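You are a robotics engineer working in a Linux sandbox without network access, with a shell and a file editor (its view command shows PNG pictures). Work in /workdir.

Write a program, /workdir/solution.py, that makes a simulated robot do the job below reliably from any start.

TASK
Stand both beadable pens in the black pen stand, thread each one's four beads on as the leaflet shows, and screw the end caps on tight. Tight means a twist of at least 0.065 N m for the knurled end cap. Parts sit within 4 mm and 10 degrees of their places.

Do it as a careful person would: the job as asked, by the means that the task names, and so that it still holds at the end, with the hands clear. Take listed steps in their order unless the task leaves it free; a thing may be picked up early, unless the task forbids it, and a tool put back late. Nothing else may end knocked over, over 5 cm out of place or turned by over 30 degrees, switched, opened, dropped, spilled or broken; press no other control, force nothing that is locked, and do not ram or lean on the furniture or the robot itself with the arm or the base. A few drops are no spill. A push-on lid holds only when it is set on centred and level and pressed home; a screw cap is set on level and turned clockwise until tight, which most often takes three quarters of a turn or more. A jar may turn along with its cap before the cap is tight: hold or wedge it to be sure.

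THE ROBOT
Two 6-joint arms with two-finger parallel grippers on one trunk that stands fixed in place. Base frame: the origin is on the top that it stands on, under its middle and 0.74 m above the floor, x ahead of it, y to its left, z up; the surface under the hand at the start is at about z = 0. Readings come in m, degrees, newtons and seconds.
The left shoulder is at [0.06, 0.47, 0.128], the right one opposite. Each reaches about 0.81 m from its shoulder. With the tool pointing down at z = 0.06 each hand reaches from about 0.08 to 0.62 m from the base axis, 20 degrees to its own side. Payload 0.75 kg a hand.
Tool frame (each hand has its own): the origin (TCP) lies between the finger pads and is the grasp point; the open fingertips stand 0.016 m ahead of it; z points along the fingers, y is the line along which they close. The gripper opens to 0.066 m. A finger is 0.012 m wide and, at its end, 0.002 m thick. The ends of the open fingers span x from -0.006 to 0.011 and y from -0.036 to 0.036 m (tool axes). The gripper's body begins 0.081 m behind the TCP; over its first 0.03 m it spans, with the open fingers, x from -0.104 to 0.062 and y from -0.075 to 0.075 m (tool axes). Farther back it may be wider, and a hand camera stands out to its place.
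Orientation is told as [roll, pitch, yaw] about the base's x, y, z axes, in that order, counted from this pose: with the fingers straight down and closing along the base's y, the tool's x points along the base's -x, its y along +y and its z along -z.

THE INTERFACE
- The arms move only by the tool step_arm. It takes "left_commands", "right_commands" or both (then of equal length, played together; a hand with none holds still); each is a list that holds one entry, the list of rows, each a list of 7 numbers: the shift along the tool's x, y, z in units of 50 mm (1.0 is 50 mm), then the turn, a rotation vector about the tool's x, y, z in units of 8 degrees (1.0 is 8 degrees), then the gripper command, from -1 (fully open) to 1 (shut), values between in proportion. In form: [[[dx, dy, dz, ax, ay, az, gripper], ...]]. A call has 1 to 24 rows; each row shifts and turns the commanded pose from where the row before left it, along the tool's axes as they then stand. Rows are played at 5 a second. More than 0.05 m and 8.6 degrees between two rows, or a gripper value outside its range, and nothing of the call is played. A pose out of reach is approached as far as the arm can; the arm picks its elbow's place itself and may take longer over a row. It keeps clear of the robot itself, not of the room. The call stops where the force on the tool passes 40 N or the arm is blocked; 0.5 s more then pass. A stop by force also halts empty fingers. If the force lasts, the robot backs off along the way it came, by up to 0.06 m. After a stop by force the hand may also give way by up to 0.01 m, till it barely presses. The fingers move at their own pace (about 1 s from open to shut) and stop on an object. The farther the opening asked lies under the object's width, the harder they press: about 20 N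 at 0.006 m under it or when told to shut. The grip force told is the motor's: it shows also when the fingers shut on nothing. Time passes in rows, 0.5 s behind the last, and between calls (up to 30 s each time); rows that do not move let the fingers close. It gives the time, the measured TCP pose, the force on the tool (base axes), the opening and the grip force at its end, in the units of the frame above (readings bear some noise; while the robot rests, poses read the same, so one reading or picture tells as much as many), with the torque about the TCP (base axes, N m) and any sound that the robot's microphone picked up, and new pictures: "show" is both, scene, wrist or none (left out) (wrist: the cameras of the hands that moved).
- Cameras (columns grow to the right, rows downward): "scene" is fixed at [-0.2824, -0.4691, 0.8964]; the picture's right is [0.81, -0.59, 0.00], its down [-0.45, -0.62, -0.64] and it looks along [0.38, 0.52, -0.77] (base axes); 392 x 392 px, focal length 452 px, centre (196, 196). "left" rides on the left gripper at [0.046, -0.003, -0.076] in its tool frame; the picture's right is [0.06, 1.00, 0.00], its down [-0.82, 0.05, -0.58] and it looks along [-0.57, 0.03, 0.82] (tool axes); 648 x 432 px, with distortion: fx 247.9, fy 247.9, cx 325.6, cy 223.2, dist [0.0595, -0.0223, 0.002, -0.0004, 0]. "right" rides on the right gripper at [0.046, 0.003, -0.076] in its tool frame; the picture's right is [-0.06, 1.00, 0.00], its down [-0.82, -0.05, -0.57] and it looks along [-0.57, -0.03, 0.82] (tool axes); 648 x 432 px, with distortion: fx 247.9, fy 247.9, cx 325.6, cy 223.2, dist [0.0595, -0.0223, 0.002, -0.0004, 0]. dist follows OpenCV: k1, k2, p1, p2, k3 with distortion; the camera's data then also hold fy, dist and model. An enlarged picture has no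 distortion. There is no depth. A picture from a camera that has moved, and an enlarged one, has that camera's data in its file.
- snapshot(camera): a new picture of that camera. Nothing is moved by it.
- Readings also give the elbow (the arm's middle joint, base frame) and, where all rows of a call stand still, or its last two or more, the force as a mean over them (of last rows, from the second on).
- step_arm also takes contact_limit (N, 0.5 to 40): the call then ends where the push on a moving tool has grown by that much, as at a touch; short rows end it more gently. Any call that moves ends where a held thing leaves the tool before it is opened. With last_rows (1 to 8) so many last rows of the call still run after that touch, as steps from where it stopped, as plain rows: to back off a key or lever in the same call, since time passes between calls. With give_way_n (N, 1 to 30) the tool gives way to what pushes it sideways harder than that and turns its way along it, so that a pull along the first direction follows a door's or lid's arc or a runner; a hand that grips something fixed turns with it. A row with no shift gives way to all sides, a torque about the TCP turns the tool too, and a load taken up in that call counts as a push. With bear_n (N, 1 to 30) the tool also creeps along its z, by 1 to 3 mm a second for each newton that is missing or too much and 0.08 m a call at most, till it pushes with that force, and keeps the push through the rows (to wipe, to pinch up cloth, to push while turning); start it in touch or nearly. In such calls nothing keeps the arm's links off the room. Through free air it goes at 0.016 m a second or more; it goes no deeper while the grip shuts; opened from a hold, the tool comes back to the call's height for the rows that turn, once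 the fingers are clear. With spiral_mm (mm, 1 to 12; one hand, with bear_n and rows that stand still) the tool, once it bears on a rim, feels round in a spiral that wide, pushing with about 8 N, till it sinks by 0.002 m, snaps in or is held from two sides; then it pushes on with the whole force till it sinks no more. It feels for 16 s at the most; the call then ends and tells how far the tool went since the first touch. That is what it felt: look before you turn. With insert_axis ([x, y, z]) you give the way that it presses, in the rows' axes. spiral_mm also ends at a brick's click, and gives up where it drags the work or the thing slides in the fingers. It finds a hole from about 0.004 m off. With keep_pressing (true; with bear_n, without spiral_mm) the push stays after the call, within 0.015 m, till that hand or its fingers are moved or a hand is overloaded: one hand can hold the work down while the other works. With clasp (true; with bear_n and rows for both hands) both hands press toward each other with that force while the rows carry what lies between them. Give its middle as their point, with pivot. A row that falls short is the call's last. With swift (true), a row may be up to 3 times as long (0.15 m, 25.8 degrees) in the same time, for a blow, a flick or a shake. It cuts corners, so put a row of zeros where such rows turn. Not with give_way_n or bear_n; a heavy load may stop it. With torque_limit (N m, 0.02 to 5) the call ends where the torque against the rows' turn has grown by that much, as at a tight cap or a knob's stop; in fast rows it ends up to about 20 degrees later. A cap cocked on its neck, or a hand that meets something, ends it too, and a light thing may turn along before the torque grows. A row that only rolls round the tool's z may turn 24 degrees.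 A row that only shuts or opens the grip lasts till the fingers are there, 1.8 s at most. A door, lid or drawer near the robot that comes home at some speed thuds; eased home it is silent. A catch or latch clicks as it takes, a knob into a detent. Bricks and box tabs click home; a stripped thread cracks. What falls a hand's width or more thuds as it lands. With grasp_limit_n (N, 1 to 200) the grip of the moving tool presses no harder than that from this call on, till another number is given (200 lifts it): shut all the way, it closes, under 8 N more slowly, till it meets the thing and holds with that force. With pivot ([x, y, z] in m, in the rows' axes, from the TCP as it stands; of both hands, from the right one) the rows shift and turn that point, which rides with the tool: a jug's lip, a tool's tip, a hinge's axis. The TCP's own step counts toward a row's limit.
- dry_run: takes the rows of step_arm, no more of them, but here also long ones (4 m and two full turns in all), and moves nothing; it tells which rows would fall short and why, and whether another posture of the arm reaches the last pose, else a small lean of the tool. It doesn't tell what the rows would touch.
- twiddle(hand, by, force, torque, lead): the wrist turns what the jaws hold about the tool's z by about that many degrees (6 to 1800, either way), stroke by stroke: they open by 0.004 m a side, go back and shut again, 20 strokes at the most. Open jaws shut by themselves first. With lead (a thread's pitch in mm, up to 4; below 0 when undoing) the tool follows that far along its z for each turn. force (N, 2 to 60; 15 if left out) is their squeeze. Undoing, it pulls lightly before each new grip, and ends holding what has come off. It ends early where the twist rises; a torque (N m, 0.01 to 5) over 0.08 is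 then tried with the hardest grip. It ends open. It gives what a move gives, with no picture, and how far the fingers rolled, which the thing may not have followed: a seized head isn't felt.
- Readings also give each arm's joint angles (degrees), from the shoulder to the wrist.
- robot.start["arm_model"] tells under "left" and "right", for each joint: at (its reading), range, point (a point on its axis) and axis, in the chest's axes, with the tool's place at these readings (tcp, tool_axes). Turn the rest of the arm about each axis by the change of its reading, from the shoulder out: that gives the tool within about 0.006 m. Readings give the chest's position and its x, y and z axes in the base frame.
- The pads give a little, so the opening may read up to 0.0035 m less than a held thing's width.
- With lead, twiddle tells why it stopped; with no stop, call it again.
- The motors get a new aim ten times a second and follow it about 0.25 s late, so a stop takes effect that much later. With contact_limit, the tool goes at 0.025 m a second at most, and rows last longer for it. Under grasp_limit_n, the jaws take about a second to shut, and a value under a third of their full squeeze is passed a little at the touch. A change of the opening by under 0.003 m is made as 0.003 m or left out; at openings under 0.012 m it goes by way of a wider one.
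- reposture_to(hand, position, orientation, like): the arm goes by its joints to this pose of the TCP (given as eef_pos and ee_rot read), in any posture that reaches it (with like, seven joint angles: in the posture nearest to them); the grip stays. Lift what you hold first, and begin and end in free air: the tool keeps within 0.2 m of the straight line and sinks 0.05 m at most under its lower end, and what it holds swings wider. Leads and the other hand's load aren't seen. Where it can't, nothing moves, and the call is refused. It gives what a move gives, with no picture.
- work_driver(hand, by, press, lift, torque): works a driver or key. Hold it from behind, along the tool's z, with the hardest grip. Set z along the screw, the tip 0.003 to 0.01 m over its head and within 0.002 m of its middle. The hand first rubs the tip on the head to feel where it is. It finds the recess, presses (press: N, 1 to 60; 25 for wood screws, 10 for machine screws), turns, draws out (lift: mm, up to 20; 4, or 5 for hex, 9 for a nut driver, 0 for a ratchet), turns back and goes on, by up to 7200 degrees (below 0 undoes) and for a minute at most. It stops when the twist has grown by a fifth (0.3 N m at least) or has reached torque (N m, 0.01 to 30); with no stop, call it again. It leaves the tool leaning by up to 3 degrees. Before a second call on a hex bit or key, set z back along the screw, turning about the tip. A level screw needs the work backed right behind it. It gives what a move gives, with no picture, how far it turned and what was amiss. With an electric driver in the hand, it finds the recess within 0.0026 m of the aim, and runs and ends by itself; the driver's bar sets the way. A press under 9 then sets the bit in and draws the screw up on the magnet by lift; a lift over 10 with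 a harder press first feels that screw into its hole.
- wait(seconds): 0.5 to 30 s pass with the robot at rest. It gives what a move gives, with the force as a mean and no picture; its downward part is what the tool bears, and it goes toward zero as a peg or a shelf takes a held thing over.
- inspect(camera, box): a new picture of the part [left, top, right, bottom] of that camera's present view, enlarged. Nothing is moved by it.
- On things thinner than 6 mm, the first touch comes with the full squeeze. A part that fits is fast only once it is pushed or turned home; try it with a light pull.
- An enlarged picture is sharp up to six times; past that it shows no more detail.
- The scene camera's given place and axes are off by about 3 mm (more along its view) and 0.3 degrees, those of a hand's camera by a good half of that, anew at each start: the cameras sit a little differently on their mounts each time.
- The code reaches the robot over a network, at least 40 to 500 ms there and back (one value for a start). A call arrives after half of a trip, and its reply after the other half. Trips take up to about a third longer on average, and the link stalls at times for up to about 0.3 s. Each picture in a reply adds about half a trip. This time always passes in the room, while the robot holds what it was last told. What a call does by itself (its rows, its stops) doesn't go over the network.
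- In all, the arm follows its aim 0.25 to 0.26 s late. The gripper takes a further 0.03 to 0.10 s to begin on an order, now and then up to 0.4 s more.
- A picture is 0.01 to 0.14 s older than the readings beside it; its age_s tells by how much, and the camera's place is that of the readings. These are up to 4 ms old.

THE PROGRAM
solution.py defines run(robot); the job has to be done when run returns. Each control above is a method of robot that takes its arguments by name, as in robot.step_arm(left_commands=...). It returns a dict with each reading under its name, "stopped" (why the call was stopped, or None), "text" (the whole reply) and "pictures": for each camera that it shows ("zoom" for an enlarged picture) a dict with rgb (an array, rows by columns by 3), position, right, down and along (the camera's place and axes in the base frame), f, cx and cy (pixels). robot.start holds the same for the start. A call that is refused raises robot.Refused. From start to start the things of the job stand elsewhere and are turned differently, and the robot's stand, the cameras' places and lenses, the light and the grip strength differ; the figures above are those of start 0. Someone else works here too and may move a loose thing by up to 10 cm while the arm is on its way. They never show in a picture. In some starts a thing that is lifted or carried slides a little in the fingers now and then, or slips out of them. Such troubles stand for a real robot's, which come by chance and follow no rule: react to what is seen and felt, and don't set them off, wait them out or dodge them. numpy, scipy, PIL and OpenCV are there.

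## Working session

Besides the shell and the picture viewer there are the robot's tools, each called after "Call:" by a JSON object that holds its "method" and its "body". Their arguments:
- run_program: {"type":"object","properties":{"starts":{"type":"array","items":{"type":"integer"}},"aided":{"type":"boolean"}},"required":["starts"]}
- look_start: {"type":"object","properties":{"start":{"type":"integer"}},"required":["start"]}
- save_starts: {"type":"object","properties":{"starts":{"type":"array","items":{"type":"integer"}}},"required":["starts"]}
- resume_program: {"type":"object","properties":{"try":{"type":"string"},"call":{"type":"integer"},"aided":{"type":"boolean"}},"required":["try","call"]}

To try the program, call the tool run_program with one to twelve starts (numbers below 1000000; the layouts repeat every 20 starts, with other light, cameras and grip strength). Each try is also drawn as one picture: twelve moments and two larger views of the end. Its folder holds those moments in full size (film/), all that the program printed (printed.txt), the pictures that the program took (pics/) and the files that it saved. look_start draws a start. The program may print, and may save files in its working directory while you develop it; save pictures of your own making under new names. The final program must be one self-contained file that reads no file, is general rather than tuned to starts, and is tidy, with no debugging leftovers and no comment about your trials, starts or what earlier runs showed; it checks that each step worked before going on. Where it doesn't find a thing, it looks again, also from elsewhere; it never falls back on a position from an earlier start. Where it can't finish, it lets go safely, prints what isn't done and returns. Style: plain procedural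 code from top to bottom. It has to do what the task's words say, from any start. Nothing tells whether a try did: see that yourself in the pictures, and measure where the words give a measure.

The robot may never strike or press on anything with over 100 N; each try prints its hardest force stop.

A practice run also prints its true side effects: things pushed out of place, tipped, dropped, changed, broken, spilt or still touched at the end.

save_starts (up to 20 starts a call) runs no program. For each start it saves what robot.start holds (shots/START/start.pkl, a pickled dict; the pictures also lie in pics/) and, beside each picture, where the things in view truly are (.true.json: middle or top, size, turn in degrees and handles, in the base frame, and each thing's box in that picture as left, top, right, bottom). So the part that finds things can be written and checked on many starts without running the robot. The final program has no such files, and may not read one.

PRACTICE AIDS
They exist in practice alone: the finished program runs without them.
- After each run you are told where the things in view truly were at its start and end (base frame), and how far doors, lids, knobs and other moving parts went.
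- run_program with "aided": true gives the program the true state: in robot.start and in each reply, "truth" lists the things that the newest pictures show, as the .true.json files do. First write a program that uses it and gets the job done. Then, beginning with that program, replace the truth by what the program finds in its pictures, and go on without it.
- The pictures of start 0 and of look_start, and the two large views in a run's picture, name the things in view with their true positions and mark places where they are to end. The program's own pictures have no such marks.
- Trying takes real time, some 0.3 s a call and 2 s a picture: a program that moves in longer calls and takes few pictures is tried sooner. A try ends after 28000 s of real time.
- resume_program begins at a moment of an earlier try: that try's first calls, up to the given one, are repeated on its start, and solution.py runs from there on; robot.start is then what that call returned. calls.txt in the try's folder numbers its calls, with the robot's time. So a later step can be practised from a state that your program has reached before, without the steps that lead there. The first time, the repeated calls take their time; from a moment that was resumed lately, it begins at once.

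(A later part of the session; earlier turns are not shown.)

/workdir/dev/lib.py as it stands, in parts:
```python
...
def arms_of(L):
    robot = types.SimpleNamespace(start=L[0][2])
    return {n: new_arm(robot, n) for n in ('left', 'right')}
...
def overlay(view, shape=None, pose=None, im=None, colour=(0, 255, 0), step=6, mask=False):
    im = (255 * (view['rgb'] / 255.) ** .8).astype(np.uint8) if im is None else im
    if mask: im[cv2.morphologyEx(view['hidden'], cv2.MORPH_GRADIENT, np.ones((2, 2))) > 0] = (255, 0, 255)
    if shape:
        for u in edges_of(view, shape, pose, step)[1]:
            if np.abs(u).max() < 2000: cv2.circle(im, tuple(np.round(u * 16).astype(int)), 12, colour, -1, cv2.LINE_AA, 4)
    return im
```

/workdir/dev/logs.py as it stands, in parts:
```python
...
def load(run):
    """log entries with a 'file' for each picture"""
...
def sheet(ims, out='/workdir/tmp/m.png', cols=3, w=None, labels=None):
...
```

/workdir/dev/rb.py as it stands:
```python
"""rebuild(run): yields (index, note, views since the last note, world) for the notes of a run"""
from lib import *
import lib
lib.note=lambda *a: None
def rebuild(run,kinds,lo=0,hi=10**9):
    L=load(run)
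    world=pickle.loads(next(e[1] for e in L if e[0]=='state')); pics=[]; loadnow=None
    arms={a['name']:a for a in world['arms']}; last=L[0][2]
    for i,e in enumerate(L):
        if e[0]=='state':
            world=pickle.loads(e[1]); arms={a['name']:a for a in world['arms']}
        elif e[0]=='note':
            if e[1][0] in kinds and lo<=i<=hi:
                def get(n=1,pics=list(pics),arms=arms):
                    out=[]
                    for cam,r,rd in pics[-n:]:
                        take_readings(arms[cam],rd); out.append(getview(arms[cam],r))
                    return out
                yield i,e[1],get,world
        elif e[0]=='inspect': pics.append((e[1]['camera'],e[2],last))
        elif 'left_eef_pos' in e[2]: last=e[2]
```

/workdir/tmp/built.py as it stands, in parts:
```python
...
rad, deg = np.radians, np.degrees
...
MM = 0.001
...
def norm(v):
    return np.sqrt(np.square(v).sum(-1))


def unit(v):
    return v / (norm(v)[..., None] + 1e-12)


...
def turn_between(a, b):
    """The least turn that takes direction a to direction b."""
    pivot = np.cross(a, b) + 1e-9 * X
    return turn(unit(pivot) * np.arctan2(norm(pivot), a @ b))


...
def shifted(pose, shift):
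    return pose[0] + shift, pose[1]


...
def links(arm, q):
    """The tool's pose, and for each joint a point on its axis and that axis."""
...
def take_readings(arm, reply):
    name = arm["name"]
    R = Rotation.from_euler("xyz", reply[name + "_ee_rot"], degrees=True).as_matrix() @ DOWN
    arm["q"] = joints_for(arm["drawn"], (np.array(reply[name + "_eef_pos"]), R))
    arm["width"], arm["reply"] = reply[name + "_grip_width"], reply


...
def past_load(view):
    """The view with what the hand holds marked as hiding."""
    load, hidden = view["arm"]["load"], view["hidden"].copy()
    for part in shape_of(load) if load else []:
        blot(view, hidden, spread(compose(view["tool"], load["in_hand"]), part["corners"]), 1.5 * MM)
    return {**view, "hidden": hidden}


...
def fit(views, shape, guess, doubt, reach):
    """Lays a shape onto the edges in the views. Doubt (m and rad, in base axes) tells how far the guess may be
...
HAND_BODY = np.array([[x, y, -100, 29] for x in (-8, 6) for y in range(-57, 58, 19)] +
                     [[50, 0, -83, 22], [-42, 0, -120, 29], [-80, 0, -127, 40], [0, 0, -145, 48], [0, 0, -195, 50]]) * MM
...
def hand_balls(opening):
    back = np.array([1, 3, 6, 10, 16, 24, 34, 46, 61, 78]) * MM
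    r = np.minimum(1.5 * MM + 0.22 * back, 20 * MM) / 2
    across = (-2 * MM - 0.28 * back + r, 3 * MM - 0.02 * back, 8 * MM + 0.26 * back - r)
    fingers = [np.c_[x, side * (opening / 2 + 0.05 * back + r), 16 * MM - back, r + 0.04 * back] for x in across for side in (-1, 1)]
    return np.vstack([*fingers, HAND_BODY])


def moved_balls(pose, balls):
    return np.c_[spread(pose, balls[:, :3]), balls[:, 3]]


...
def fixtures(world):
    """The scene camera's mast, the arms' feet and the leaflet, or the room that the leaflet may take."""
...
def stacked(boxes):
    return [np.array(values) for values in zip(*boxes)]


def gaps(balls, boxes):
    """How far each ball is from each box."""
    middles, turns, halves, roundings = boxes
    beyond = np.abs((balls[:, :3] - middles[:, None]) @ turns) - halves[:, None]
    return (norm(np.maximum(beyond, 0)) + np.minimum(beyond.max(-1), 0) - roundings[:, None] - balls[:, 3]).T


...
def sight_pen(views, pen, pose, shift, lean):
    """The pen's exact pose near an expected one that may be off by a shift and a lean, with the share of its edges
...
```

View /workdir/tmp/m.png

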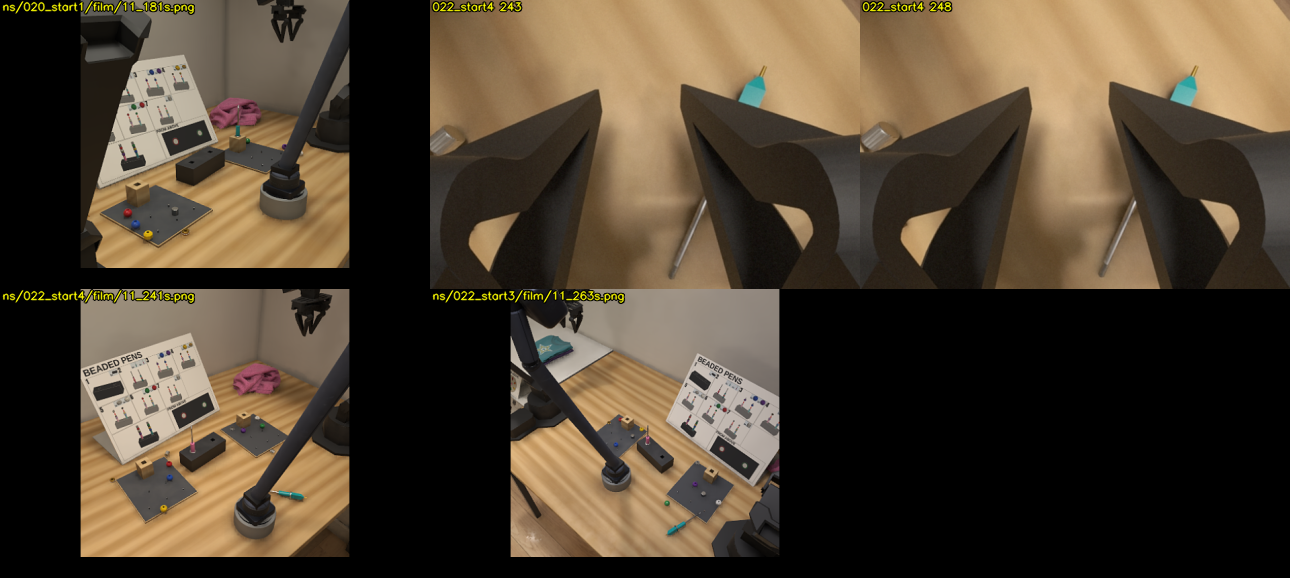

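```bash
cd /workdir/dev; cat > an_lying.py <<'E'
from rb import *
ims=[];labs=[]
for i,a,get,w in rebuild('022_start4',['pen']):
    if i in(137,207,143): v=get()[0]; ims.append(overlay(v,a[3],a[4])); labs.append(str(i))
    if i==243: v=get()[0]; ims.append(cv2.resize(overlay(v)[70:200,400:595],(648,432),interpolation=cv2.INTER_CUBIC)); labs.append(str(i))
sheet(ims,cols=2,w=640,labels=labs)
E
python3 an_lying.py; cat an_pen.py | head -40; ls /workdir/runs/01[678]*/ | head -40; ls /workdir/shots | head -30
```

```text
from an_parts import *
ims=[]
for run in RUNS[:3]:
    L,world,arms,known,B=calibrated(run)
    for n in ('left','right'):
        g=compose(world['boards'][n],(np.array([.058,0,.05]),np.eye(3))); best=[]
        for i,tag,arm,r in views_of(L,arms):
            if tag[0] in('cal','survey','near'):
                v=getview(arm,r); u=project(v,spread(g,np.array([[0,0,0],[0,0,.1]])))
                if in_sight(v,u).all(): best.append((norm(u[0]-u[1]),v))
        v=max(best,key=lambda b:b[0])[1]
        p,sh,_=fit([v],SHAPES['pen'],g,[2*MM,2*MM,1*MM,.02,.02,.001],3*MM); print(run,n,(p[0]-g[0])*1000,deg(turn_of(p[1]@g[1].T)),sh)
        u=project(v,spread(p,np.array([[0,0,-.015],[0,0,.104]]))); d=u[1]-u[0]; k=640/norm(d); a=unit(d); M=k*np.array([[-a[1],a[0]],[-a[0],-a[1]]]); M=np.c_[M,np.array([105,320])-M@u.mean(0)]
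        im=cv2.warpAffine(v['rgb'],M,(210,640),flags=cv2.INTER_CUBIC)
        for e in edges_of(v,SHAPES['pen'],p,3)[1]: cv2.circle(im,tuple(np.round((M@np.r_[e,1])*16).astype(int)),12,(0,255,0),-1,cv2.LINE_AA,4)
        ims.append(im)
sheet(ims,cols=6)
/workdir/runs/016_start1/:
calls.txt
film
film.png
log.pkl
log2.pkl
pics
printed.txt
solution.py

/workdir/runs/017_start14/:
calls.txt
film
film.png
log.pkl
log2.pkl
pics
printed.txt
solution.py

/workdir/runs/018_start9/:
calls.txt
film
film.png
log.pkl
log2.pkl
pics
printed.txt
solution.py
0
1
10
11
12
13
14
15
16
17
18
19
2
3
4
5
6
7
8
9
```

View /workdir/tmp/m.png

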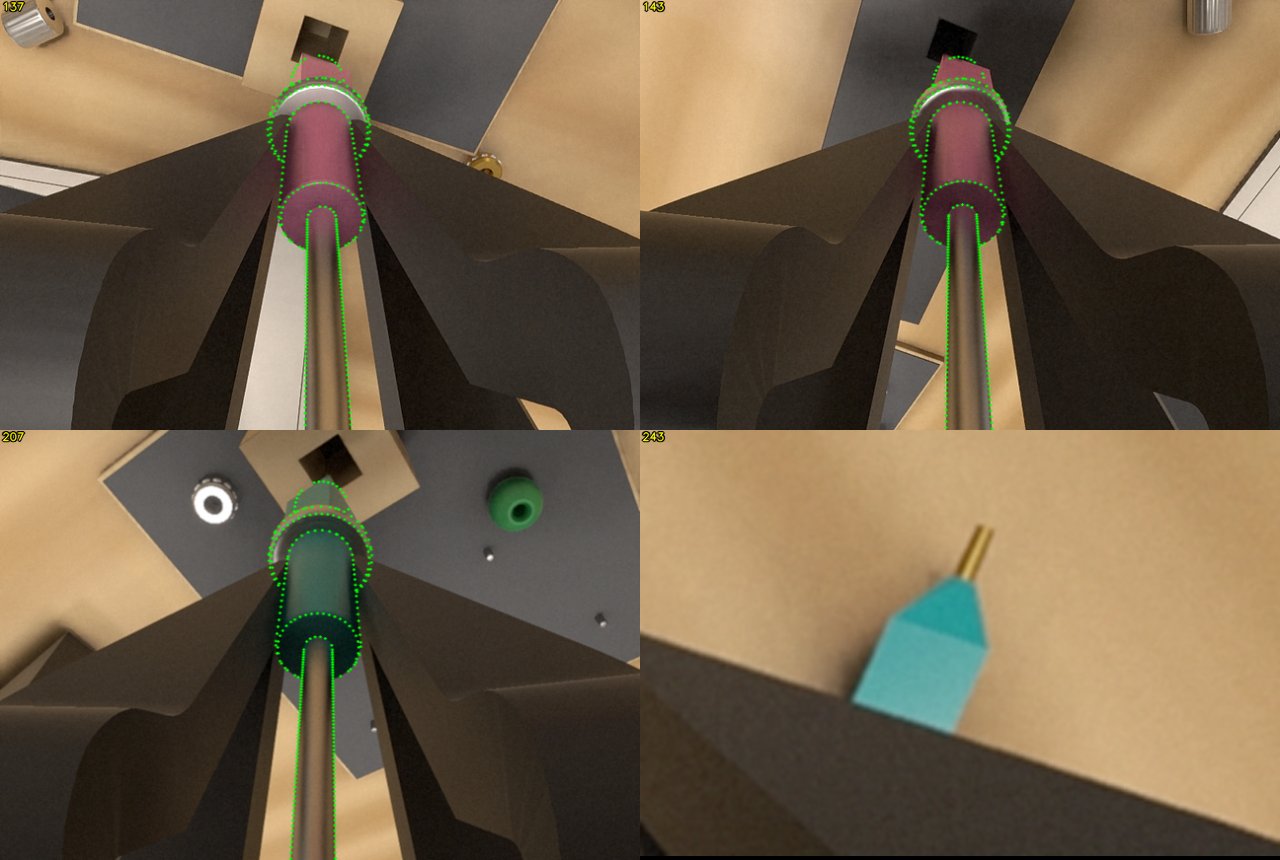

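```bash
cd /workdir/dev; cat > an_rod.py <<'E'
from rb import *
import time
ims=[];labs=[]
for run in ('022_start2','022_start1','020_start2'):
  for i,a,get,w in rebuild(run,['pen']):
    if a[2]!=3: continue
    vs=get(3); arm=vs[0]['arm']; vs=[past_load(v) for v in vs]
    pen=[p for p in w['pens'] if p['name']==a[1]][0]; out=[]; t=time.time()
    for d in ([0,0],[3.5,0],[-3.5,0],[0,3.5],[0,-3.5]):
        pose,share=sight_pen(vs,dict(pen,stack=pen['stack'] or []),shifted(pen['pose'],np.r_[d,0]*MM),2*MM,1.5) if 0 else (None,0)
        pose=shifted(pen['pose'],np.r_[d,0]*MM)
        for reach in(4*MM,1.2*MM): pose,share,_=fit(vs,a[3],pose,[2*MM,2*MM,MM]+[rad(1.5)]*3,reach)
        out.append((share,pose))
    share,pose=max(out,key=lambda o:o[0])
    single=[fit([v],a[3],pose,[.7*MM]*3+[.003]*3,1.2*MM) for v in vs]
    print(run,i,a[1],arm['name'],len(pen['stack']),'%.2f'%a[5],np.array([o[0] for o in out]),(pose[0]-pen['pose'][0])*1000,'single',np.array([s[1] for s in single]),np.array([norm(s[0][0]-pose[0])*1000 for s in single]),'%.1fs'%(time.time()-t))
    if run=='022_start2' and i in(628,693,901,1118):
        for v in vs: ims.append(overlay(v,a[3],pose,mask=True)); labs.append('%d'%i)
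sheet(ims,cols=3,w=430,labels=labs)
E
OPENBLAS_NUM_THREADS=1 python3 an_rod.py
```

```text
022_start2 294 teal right 0 0.63 [0.63 0.24 0.2  0.2  0.35] [ 0.27 -0.3  -1.74] single [0.76 0.77 0.78] [0.18 0.69 0.21] 0.8s
022_start2 364 pink right 0 0.59 [0.59 0.21 0.18 0.2  0.19] [ 0.6   0.01 -0.76] single [0.75 0.66 0.79] [0.49 0.26 0.55] 0.8s
022_start2 543 teal left 1 0.13 [0.13 0.12 0.14 0.1  0.68] [-0.8  -4.26  2.89] single [0.68 0.75 0.76] [0.43 0.61 0.14] 0.9s
022_start2 560 teal left 1 0.65 [0.65 0.18 0.14 0.14 0.65] [-0.51 -1.96  0.72] single [0.67 0.71 0.79] [0.71 0.46 0.28] 0.9s
022_start2 628 pink left 1 0.49 [0.49 0.14 0.13 0.13 0.5 ] [ 0.28 -1.53 -0.55] single [0.76 0.65 0.53] [1.23 1.1  1.05] 1.0s
022_start2 693 teal right 2 0.14 [0.14 0.14 0.1  0.46 0.08] [ 1.01  4.91 -0.83] single [0.47 0.49 0.58] [0.74 0.61 0.22] 1.2s
022_start2 710 teal right 2 0.45 [0.45 0.17 0.16 0.45 0.14] [ 0.78  1.18 -1.12] single [0.47 0.49 0.58] [0.79 0.7  0.4 ] 1.1s
022_start2 778 pink right 2 0.61 [0.61 0.28 0.18 0.2  0.2 ] [ 0.67  0.81 -1.21] single [0.73 0.77 0.8 ] [0.38 0.73 0.1 ] 1.1s
022_start2 843 teal right 3 0.55 [0.55 0.2  0.22 0.18 0.25] [-0.32  0.39  0.7 ] single [0.62 0.6  0.63] [0.31 0.55 0.3 ] 1.4s
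022_start2 901 pink left 3 0.16 [0.16 0.11 0.14 0.07 0.46] [-0.75 -3.98  1.46] single [0.53 0.56 0.61] [0.61 0.78 0.3 ] 1.4s
022_start2 918 pink left 3 0.47 [0.47 0.15 0.14 0.16 0.47] [-0.3  -1.04  0.12] single [0.52 0.56 0.63] [0.48 0.6  0.37] 1.4s
022_start2 929 pink left 3 0.49 [0.49 0.14 0.2  0.23 0.14] [ 0.1  -0.21  0.32] single [0.53 0.53 0.62] [0.51 0.66 0.55] 1.4s
022_start2 1041 pink left 3 0.50 [0.5  0.15 0.15 0.25 0.16] [ 0.02  0.01 -0.26] single [0.54 0.54 0.58] [0.51 0.71 0.15] 1.3s
022_start2 1118 teal right 4 0.25 [0.25 0.14 0.24 0.57 0.16] [ 0.31  3.14 -0.67] single [0.67 0.64 0.64] [0.49 0.33 0.42] 1.6s
022_start2 1135 teal right 4 0.48 [0.48 0.22 0.21 0.48 0.12] [ 1.06  1.5  -0.53] single [0.63 0.64 0.65] [0.58 0.17 0.23] 1.7s
022_start2 1146 teal right 4 0.54 [0.54 0.18 0.24 0.18 0.16] [-0.24 -0.15 -0.19] single [0.64 0.66 0.64] [0.42 0.33 0.15] 1.6s
022_start2 1204 teal right 4 0.54 [0.54 0.19 0.25 0.17 0.15] [ 0.01  0.03 -0.11] single [0.65 0.65 0.68] [0.51 0.34 0.28] 1.6s
022_start2 1273 pink left 4 0.19 [0.19 0.12 0.13 0.1  0.55] [-0.28 -3.23  0.51] single [0.64 0.83 0.75] [0.25 0.68 0.61] 1.6s
022_start2 1290 pink left 4 0.64 [0.64 0.14 0.14 0.18 0.63] [-0.47 -1.39  0.56] single [0.68 0.83 0.78] [0.6  0.62 0.26] 1.6s
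022_start2 1301 pink left 4 0.54 [0.54 0.17 0.14 0.2  0.14] [ 0.02 -0.16 -0.39] single [0.62 0.8  0.78] [0.48 0.94 1.28] 1.6s
022_start1 270 teal left 0 0.62 [0.62 0.18 0.15 0.17 0.62] [ 0.43 -1.03 -0.46] single [0.75 0.75 0.7 ] [0.15 0.16 0.44] 0.8s
022_start1 339 pink right 0 0.74 [0.74 0.21 0.73 0.19 0.23] [-0.66 -0.8  -1.2 ] single [0.74 0.79 0.  ] [0.34 0.26 0.  ] 0.6s
022_start1 358 pink right 0 0.75 [0.75 0.2  0.42 0.19 0.22] [ 0.09  0.16 -0.85] single [0.76 0.75 0.  ] [0.12 0.27 0.  ] 0.6s
022_start1 377 pink right 0 0.80 [0.8  0.18 0.41 0.18 0.23] [-0.06 -0.09 -0.53] single [0.74 0.77 0.  ] [0.06 0.13 0.  ] 0.6s
022_start1 435 pink left 0 0.63 [0.63 0.17 0.14 0.18 0.63] [ 0.86 -2.24  0.8 ] single [0.69 0.72 0.71] [0.69 0.25 0.46] 0.7s
022_start1 506 teal left 1 0.67 [0.67 0.13 0.68 0.13 0.67] [-1.13 -1.2  -0.27] single [0.74 0.65 0.85] [0.33 0.63 0.34] 0.9s
022_start1 577 pink left 1 0.68 [0.68 0.16 0.3  0.15 0.64] [ 0.65 -0.83  0.31] single [0.72 0.63 0.75] [0.16 0.12 0.24] 1.0s
022_start1 650 teal right 2 0.53 [0.53 0.52 0.12 0.47 0.13] [1.42 1.11 0.36] single [0.61 0.54 0.55] [0.45 0.06 0.28] 1.2s
020_start2 266 teal right 0 0.64 [0.64 0.22 0.21 0.19 0.19] [ 0.26 -0.6  -0.56] single [0.69 0.75 0.79] [0.92 0.52 0.08] 0.8s
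020_start2 324 pink right 0 0.72 [0.72 0.42 0.18 0.2  0.18] [ 0.79 -0.03 -0.14] single [0.75 0.69 0.74] [0.59 0.21 0.72] 0.7s
020_start2 347 pink right 0 0.72 [0.72 0.21 0.18 0.23 0.2 ] [ 0.12  0.29 -0.64] single [0.76 0.63 0.78] [0.15 0.29 0.44] 0.7s
020_start2 370 pink right 0 0.74 [0.74 0.23 0.16 0.2  0.41] [-0.18 -0.3   0.23] single [0.75 0.7  0.77] [0.36 0.35 0.7 ] 0.7s
020_start2 705 teal left 1 0.12 [0.12 0.12 0.13 0.1  0.58] [-0.76 -3.59  0.54] single [0.64 0.7  0.57] [0.81 0.64 0.55] 0.9s
020_start2 768 teal right 1 0.59 [0.59 0.18 0.16 0.59 0.14] [-0.07  2.59 -0.31] single [0.7  0.67 0.77] [0.11 0.56 0.16] 1.0s
```

View /workdir/tmp/m.png

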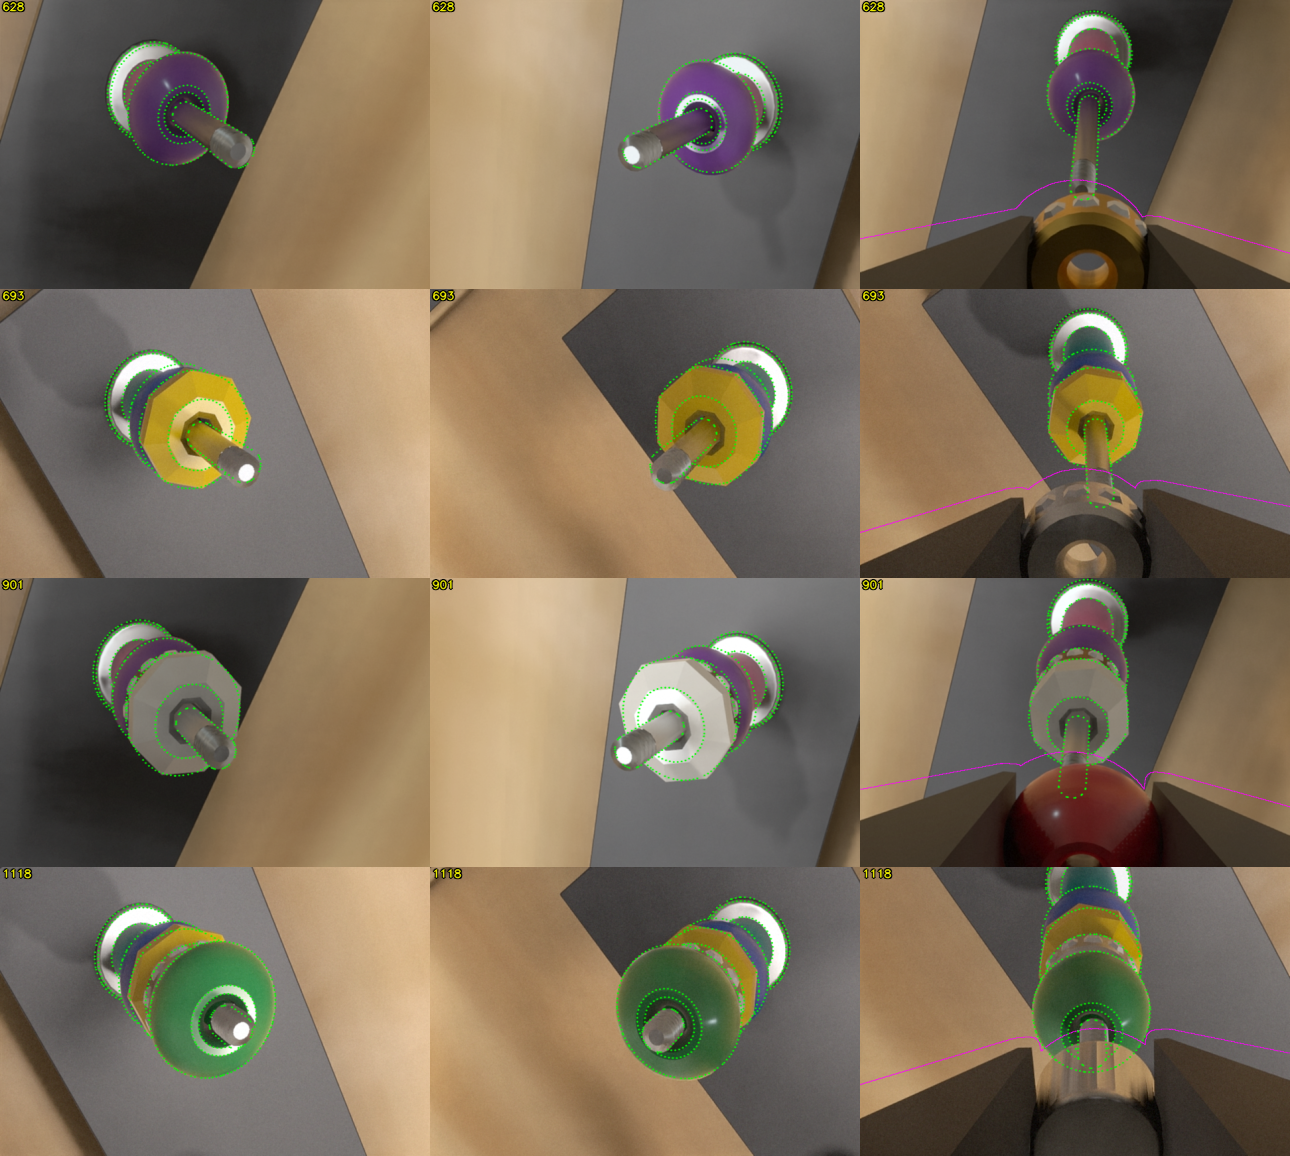

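```bash
cd /workdir/dev; cat > an_self.py <<'E'
from rb import *
L=load('022_start1'); w=pickle.loads([e for e in L[:695] if e[0]=='state'][-1][1]); arm=w['arms'][1]
for i in (691,692,695):
    take_readings(arm,L[i][2]); pose,piv,ax=links(arm['drawn'],arm['q'])
    b=moved_balls(pose,hand_balls(.032)); sh,el,wr=piv[1],piv[2],piv[3]
    up=stacked([((sh+el)/2,turn_between(Z,unit(el-sh)),Z*norm(el-sh)/2,0)]); col=stacked([(sh*[1,1,.5],np.eye(3),Z*sh[2]/2,0)])
    g1,g2=gaps(b,up)[:,0],gaps(b,col)[:,0]
    print(i,deg(arm['q']),'upper',g1.min()*1000,hand_balls(.032)[g1.argmin()]*1000,'column',g2.min()*1000,hand_balls(.032)[g2.argmin()]*1000,'wrist',(wr-sh)*1000,'feet',gaps(b,stacked(fixtures(w))).min(0)*1000)
print(L[0][2]['arm_model']['right'])
for run in glob.glob('/workdir/runs/0[12]*/log.pkl'):
    L=pickle.load(open(run,'rb'))
    for i,e in enumerate(L):
        if len(e)>2 and isinstance(e[2],dict) and 'out of reach' in e[2].get('text',''):
            print(run[14:26],i,[l for l in e[2]['text'].split('\n') if 'out of reach' in l][0][:200], e[2].get('right_joint angles'), e[2].get('left_joint angles'))
E
python3 an_self.py | cut -c1-330 | head -40
```

```text
691 [122.56 -14.48 143.68 -29.29  67.27 132.07] upper 115.42591904486002 [  -8.  -57. -100.   29.] column 117.49995250173703 [  -8.  -57. -100.   29.] wrist [-116.01  181.67  115.8 ] feet [171.45 162.53 577.71  80.67 300.15 363.04]
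692 [121.43 -21.6  154.2  -37.64  56.02 117.65] upper 85.53527250297286 [   6.  -57. -100.   29.] column 85.53527265087492 [   6.  -57. -100.   29.] wrist [-86.66 141.78  97.9 ] feet [188.57 188.9  599.81  62.64 275.51 345.36]
695 [117.68 -18.24 156.34 -41.38  49.74 119.12] upper 87.59553136430486 [   6.  -57. -100.   29.] column 87.25737203834622 [   6.  -57. -100.   29.] wrist [-75.93 144.73  80.35] feet [178.93 186.19 593.24  50.99 263.36 334.71]
{'at': [37.2, -4.92, 0.0, 79.49, 0.01, 106.58, 37.06], 'range': [[-175.0, 175.0], [-104.0, 70.0], [0.0, 0.0], [2.0, 178.0], [-175.0, 175.0], [-105.0, 126.0], [-175.0, 175.0]], 'point': [[0.06, -0.47, -0.048], [0.06, -0.47, 0.0], [0.06, -0.47, 0.0], [0.0868, -0.4497, 0.304], [0.2403, -0.3331, 0.3573], [0.3171, -0.2749, 0.3839], [
019_start107 31 right hand out of reach, approached as far as the arm can: row 10 (row 10: the arm would meet the robot's body; short by 0.012 m and 3.0 degrees) [-32.4, -65.7, 0.0, 145.0, 27.2, 110.6, -104.5] [0.5, -27.8, 0.0, 101.4, 1.2, 106.5, 2.4]
022_start1/l 695 right hand out of reach, approached as far as the arm can: row 2 (row 2: the arm would meet the robot's body; short by 0.003 m and 0.0 degrees) [117.6, -18.2, 0.0, 156.2, -41.3, 49.7, 118.9] [-2.7, -28.5, 0.0, 102.1, 6.2, 108.8, -0.3]
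022_start1/l 709 right hand out of reach, approached as far as the arm can: row 2 (row 2: the arm would meet the robot's body; short by 0.007 m and 0.0 degrees) [117.5, -17.5, 0.0, 155.9, -41.7, 49.2, 119.4] [-2.7, -28.5, 0.0, 102.1, 6.3, 108.8, -0.3]
022_start1/l 723 right hand out of reach, approached as far as the arm can: row 2 (row 2: the arm would meet the robot's body; short by 0.006 m and 0.0 degrees) [117.7, -17.8, 0.0, 156.1, -41.5, 49.6, 119.6] [-2.7, -28.5, 0.0, 102.1, 6.3, 108.8, -0.2]
022_start1/l 737 right hand out of reach, approached as far as the arm can: row 2 (row 2: the arm would meet the robot's body; short by 0.007 m and 0.0 degrees) [118.1, -17.6, 0.0, 155.9, -41.5, 49.8, 119.2] [-2.7, -28.5, 0.0, 102.1, 6.3, 108.8, -0.2]
022_start1/l 751 right hand out of reach, approached as far as the arm can: row 2 (row 2: the arm would meet the robot's body; short by 0.007 m and 0.0 degrees) [117.7, -17.6, 0.0, 155.8, -41.3, 49.9, 119.4] [-2.7, -28.5, 0.0, 102.1, 6.3, 108.8, -0.2]
022_start1/l 765 right hand out of reach, approached as far as the arm can: row 2 (row 2: the arm would meet the robot's body; short by 0.006 m and 0.0 degrees) [117.6, -18.1, 0.0, 156.3, -41.7, 49.7, 119.1] [-2.7, -28.5, 0.0, 102.1, 6.3, 108.8, -0.2]
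022_start1/l 779 right hand out of reach, approached as far as the arm can: row 2 (row 2: the arm would meet the robot's body; short by 0.008 m and 0.0 degrees) [117.9, -17.6, 0.0, 155.9, -41.3, 50.0, 119.3] [-2.7, -28.6, 0.0, 102.1, 6.3, 108.8, -0.2]
022_start1/l 793 right hand out of reach, approached as far as the arm can: row 2 (row 2: the arm would meet the robot's body; short by 0.008 m and 0.0 degrees) [118.1, -17.8, 0.0, 156.2, -41.6, 50.0, 119.3] [-2.7, -28.6, 0.0, 102.1, 6.3, 108.8, -0.2]
022_start1/l 807 right hand out of reach, approached as far as the arm can: row 2 (row 2: the arm would meet the robot's body; short by 0.006 m and 0.0 degrees) [117.7, -17.9, 0.0, 155.9, -41.1, 50.1, 119.1] [-2.7, -28.6, 0.0, 102.1, 6.3, 108.8, -0.2]
022_start1/l 821 right hand out of reach, approached as far as the arm can: row 2 (row 2: the arm would meet the robot's body; short by 0.007 m and 0.0 degrees) [118.0, -17.4, 0.0, 155.9, -41.5, 50.1, 119.4] [-2.7, -28.6, 0.0, 102.1, 6.3, 108.8, -0.2]
019_start116 188 right hand out of reach, approached as far as the arm can: row 11 (row 11: the arm would meet the robot's body; short by 0.007 m and 5.0 degrees) [6.8, -51.1, 0.0, 155.1, 21.4, 72.4, 36.5] [0.0, -30.0, 0.0, 103.1, 1.1, 103.7, 2.4]
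021_start3/l 23 right hand out of reach, approached as far as the arm can: row 2 (row 2: the arm would meet the robot's body; short by 0.012 m and 5.0 degrees) [-27.2, -62.1, 0.0, 149.6, 29.4, 100.5, -99.8] [0.2, -28.0, 0.0, 101.6, -3.9, 107.7, 0.3]
017_start14/ 18 left hand out of reach, approached as far as the arm can: row 18 (row 18: the arm would meet the robot's body; short by 0.006 m and 5.0 degrees) [-0.6, -28.2, 0.0, 101.2, 0.4, 106.8, -0.6] [110.3, 11.3, 0.0, 77.8, -27.9, 105.0, 60.8]
017_start14/ 21 left hand out of reach, approached as far as the arm can: row 1 (row 1: the arm would meet the robot's body; short by 0.012 m and 1.0 degrees) [-0.7, -28.3, 0.0, 101.2, 0.4, 106.8, -0.6] [113.1, 11.7, 0.0, 74.7, -27.4, 108.1, 77.7]
017_start14/ 22 left hand out of reach, approached as far as the arm can: row 1 (row 1: the arm would meet the robot's body; short by 0.04 m and 3.0 degrees) [-0.7, -28.3, 0.0, 101.2, 0.4, 106.8, -0.6] [113.1, 11.7, 0.0, 74.6, -27.4, 108.2, 77.7]
017_start14/ 23 left hand out of reach, approached as far as the arm can: row 11 (row 11: joint 5 at its end (1 is at the shoulder); short by 0.011 m and 4.0 degrees) [-0.7, -28.3, 0.0, 101.2, 0.4, 106.8, -0.6] [140.5, -23.0, 0.0, 108.9, -35.9, 125.4, 112.7]
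017_start14/ 69 left hand out of reach, approached as far as the arm can: row 1 (row 1: joint 5 at its end (1 is at the shoulder); short by 0.016 m and 5.0 degrees) [-2.3, -29.4, 0.0, 101.8, 3.0, 107.2, 0.0] [140.8, -22.8, 0.0, 109.3, -36.0, 125.5, 112.1]
017_start14/ 72 left hand out of reach, approached as far as the arm can: row 13 (row 13: the arm is stretched; short by 0.033 m and 6.0 degrees) [-2.3, -29.5, 0.0, 101.9, 3.0, 107.3, 0.0] [137.6, 29.1, 0.0, 13.7, -6.1, 100.8, 56.2]
017_start14/ 74 left hand out of reach, approached as far as the arm can: row 1 (row 1: the arm is stretched; short by 0.033 m and 5.0 degrees) [-2.3, -29.5, 0.0, 101.9, 3.0, 107.3, 0.0] [137.7, 29.2, 0.0, 13.5, -6.1, 100.8, 56.2]
017_start14/ 76 left hand out of reach, approached as far as the arm can: row 1 (row 1: the arm is stretched; short by 0.038 m and 4.0 degrees) [-2.3, -29.5, 0.0, 101.9, 3.0, 107.3, 0.0] [137.7, 30.0, 0.0, 14.7, -6.1, 100.4, 55.9]
017_start14/ 79 left hand out of reach, approached as far as the arm can: row 1 (row 1: the arm is stretched; short by 0.011 m and 1.0 degrees) [-2.3, -29.5, 0.0, 101.9, 2.9, 107.3, 0.0] [135.8, 28.5, 0.0, 15.1, -7.5, 98.8, 54.8]
017_start14/ 82 left hand out of reach, approached as far as the arm can: row 11 (row 11: the arm is stretched; short by 0.004 m and 1.0 degrees) [-2.3, -29.5, 0.0, 101.9, 2.9, 107.3, 0.0] [156.7, 43.0, 0.0, 13.3, -53.8, 75.9, 152.0]
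017_start14/ 85 left hand out of reach, approached as far as the arm can: row 1 (row 1: the arm is stretched; short by 0.014 m and 7.0 degrees) [-2.3, -29.5, 0.0, 101.9, 2.9, 107.3, 0.0] [156.9, 44.1, 0.0, 13.3, -54.4, 75.8, 154.2]
017_start14/ 99 left hand out of reach, approached as far as the arm can: row 1 (row 1: the arm is stretched; short by 0.02 m and 2.0 degrees) [-2.3, -29.5, 0.0, 102.0, 2.9, 107.3, 0.0] [157.6, 44.2, 0.0, 14.4, -55.5, 75.5, 155.7]
017_start14/ 100 left hand out of reach, approached as far as the arm can: row 1 (row 1: the arm is stretched; short by 0.038 m and 4.0 degrees) [-2.3, -29.5, 0.0, 102.0, 2.9, 107.3, 0.0] [157.6, 43.7, 0.0, 15.8, -55.6, 75.3, 156.1]
017_start14/ 101 left hand out of reach, approached as far as the arm can: row 8 (row 8: joint 1 at its end (1 is at the shoulder); short by 0.033 m and 6.0 degrees) [-2.4, -29.5, 0.0, 102.0, 2.9, 107.3, 0.0] [175.1, 21.7, 0.0, 36.0, -89.5, 76.2, 131.9]
017_start14/ 102 left hand out of reach, approached as far as the arm can: row 1 (row 1: joint 1 at its end (1 is at the shoulder); short by 0.02 m and 6.0 degrees) [-2.4, -29.5, 0.0, 102.0, 2.9, 107.3, 0.0] [175.1, 21.8, 0.0, 33.5, -89.6, 76.7, 129.0]
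017_start14/ 104 left hand out of reach, approached as far as the arm can: row 4 (row 4: the arm is stretched; short by 0.038 m and 5.0 degrees) [-2.4, -29.5, 0.0, 102.0, 2.9, 107.3, 0.0] [164.3, 25.6, 0.0, 14.8, -85.8, 78.4, 107.1]
017_start14/ 106 left hand out of reach, approached as far as the arm can: row 1 (row 1: the arm is stretched; short by 0.023 m and 7.0 degrees) [-2.4, -29.5, 0.0, 102.0, 2.9, 107.3, 0.0] [164.3, 25.8, 0.0, 14.3, -85.9, 78.5, 106.5]
017_start14/ 107 left hand out of reach, approached as far as the arm can: row 4 (row 4: joint 1 at its end (1 is at the shoulder); short by 0.019 m and 4.0 degrees) [-2.4, -29.5, 0.0, 102.0, 2.9, 107.3, 0.0] [175.0, 4.7, 0.0, 47.7, -99.2, 90.8, 93.9]
017_start14/ 109 left hand out of reach, approached as far as the arm can: row 1 (row 1: joint 1 at its end (1 is at the shoulder); short by 0.028 m and 3.0 degrees) [-2.4, -29.6, 0.0, 102.0, 2.9, 107.3, 0.0] [175.1, 4.3, 0.0, 47.8, -99.3, 90.9, 93.8]
017_start14/ 110 left hand out of reach, approached as far as the arm can: row 1 (row 1: joint 1 at its end (1 is at the shoulder); short by 0.036 m and 3.0 degrees) [-2.4, -29.6, 0.0, 102.0, 2.9, 107.3, 0.0] [175.1, 4.3, 0.0, 47.7, -99.6, 90.7, 93.7]
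017_start14/ 112 left hand out of reach, approached as far as the arm can: row 2 (row 2: joint 1 at its end (1 is at the shoulder); short by 0.034 m and 3.0 degrees) [-2.4, -29.6, 0.0, 102.0, 2.9, 107.3, 0.0] [173.9, 20.6, 0.0, 13.8, -97.9, 82.9, 75.0]
017_start14/ 113 left hand out of reach, approached as far as the arm can: row 1 (row 1: the arm is stretched; short by 0.03 m and 4.0 degrees) [-2.4, -29.6, 0.0, 102.0, 2.9, 107.3, 0.0] [173.4, 20.8, 0.0, 13.8, -97.5, 82.0, 75.1]
017_start14/ 117 left hand out of reach, approached as far as the arm can: row 6 (row 6: the arm is stretched; short by 0.017 m and 7.0 degrees) [-2.4, -29.6, 0.0, 102.0, 2.9, 107.3, 0.0] [147.7, 37.3, 0.0, 15.2, -142.1, 27.8, 159.5]
```

```bash
cd /workdir/dev; cat > an_self.py <<'E'
from rb import *
def selfgap(arm):
    pose,piv,ax=links(arm['drawn'],arm['q'])
    b=moved_balls(pose,HAND_BODY); sh,el,wr=piv[1],piv[2],piv[3]
    up=stacked([((sh+el)/2,turn_between(Z,unit(el-sh)),Z*norm(el-sh)/2,0)]); col=stacked([(sh*[1,1,.5],np.eye(3),Z*sh[2]/2,0)])
    g1,g2=gaps(b,up)[:,0],gaps(b,col)[:,0]
    return g1.min()*1000,g2.min()*1000,HAND_BODY[np.minimum(g1,g2).argmin()]*1000
for run in sorted(glob.glob('/workdir/runs/0[12]*/log.pkl')):
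    L=pickle.load(open(run,'rb'))
    try: arms=arms_of(L)
    except Exception: continue
    ok=[];n=0
    for i,e in enumerate(L):
        if len(e)>2 and isinstance(e[2],dict) and 'left_eef_pos' in e[2]:
            for a in arms.values():
                take_readings(a,e[2]); g=selfgap(a)
                if a['name']+' hand out of reach' in e[2]['text'] and "robot's body" in e[2]['text']:
                    n+=1
                    if n<3: print(run[14:26],i,'HIT %.0f %.0f'%g[:2],g[2],deg(a['q']).round())
                else: ok.append(min(g[:2]))
    print(run[14:26],'least ok',np.sort(ok)[:3].round())
E
python3 an_self.py | cut -c1-200
```

```text
016_start1/l least ok [172. 173. 174.]
017_start14/ 18 HIT 210 382 [   6.   57. -100.   29.] [-110.   11.   78.   28.  105.  -61.]
017_start14/ 21 HIT 199 381 [   6.   57. -100.   29.] [-113.   12.   75.   27.  108.  -78.]
017_start14/ least ok [ 88. 128. 129.]
018_start9/l least ok [197. 197. 197.]
019_start104 least ok [ 70. 133. 144.]
019_start107 31 HIT 75 92 [   6.   57. -100.   29.] [ -32.  -66.  145.   27.  111. -104.]
019_start107 least ok [69. 74. 95.]
019_start112 least ok [ 86.  96. 105.]
019_start115 least ok [116. 121. 142.]
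019_start116 188 HIT 51 51 [   6.  -57. -100.   29.] [  7. -51. 155.  21.  73.  36.]
019_start116 least ok [ 91.  98. 125.]
020_start1/l least ok [ 97. 151. 152.]
020_start2/l least ok [ 82. 100. 124.]
021_start1/l least ok [100. 153. 154.]
021_start2/l least ok [103. 123. 176.]
021_start3/l 23 HIT 64 76 [   6.   57. -100.   29.] [ -27.  -62.  150.   29.  101. -100.]
021_start3/l least ok [ 64.  89. 142.]
021_start4/l least ok [ 64.  83. 144.]
022_start1/l 695 HIT 88 87 [   6.  -57. -100.   29.] [118. -18. 156. -41.  50. 119.]
022_start1/l 709 HIT 90 89 [   6.  -57. -100.   29.] [118. -18. 156. -42.  49. 120.]
022_start1/l least ok [85. 85. 85.]
022_start2/l least ok [110. 122. 160.]
022_start3/l least ok [63. 64. 86.]
022_start4/l least ok [ 64.  83. 143.]
```

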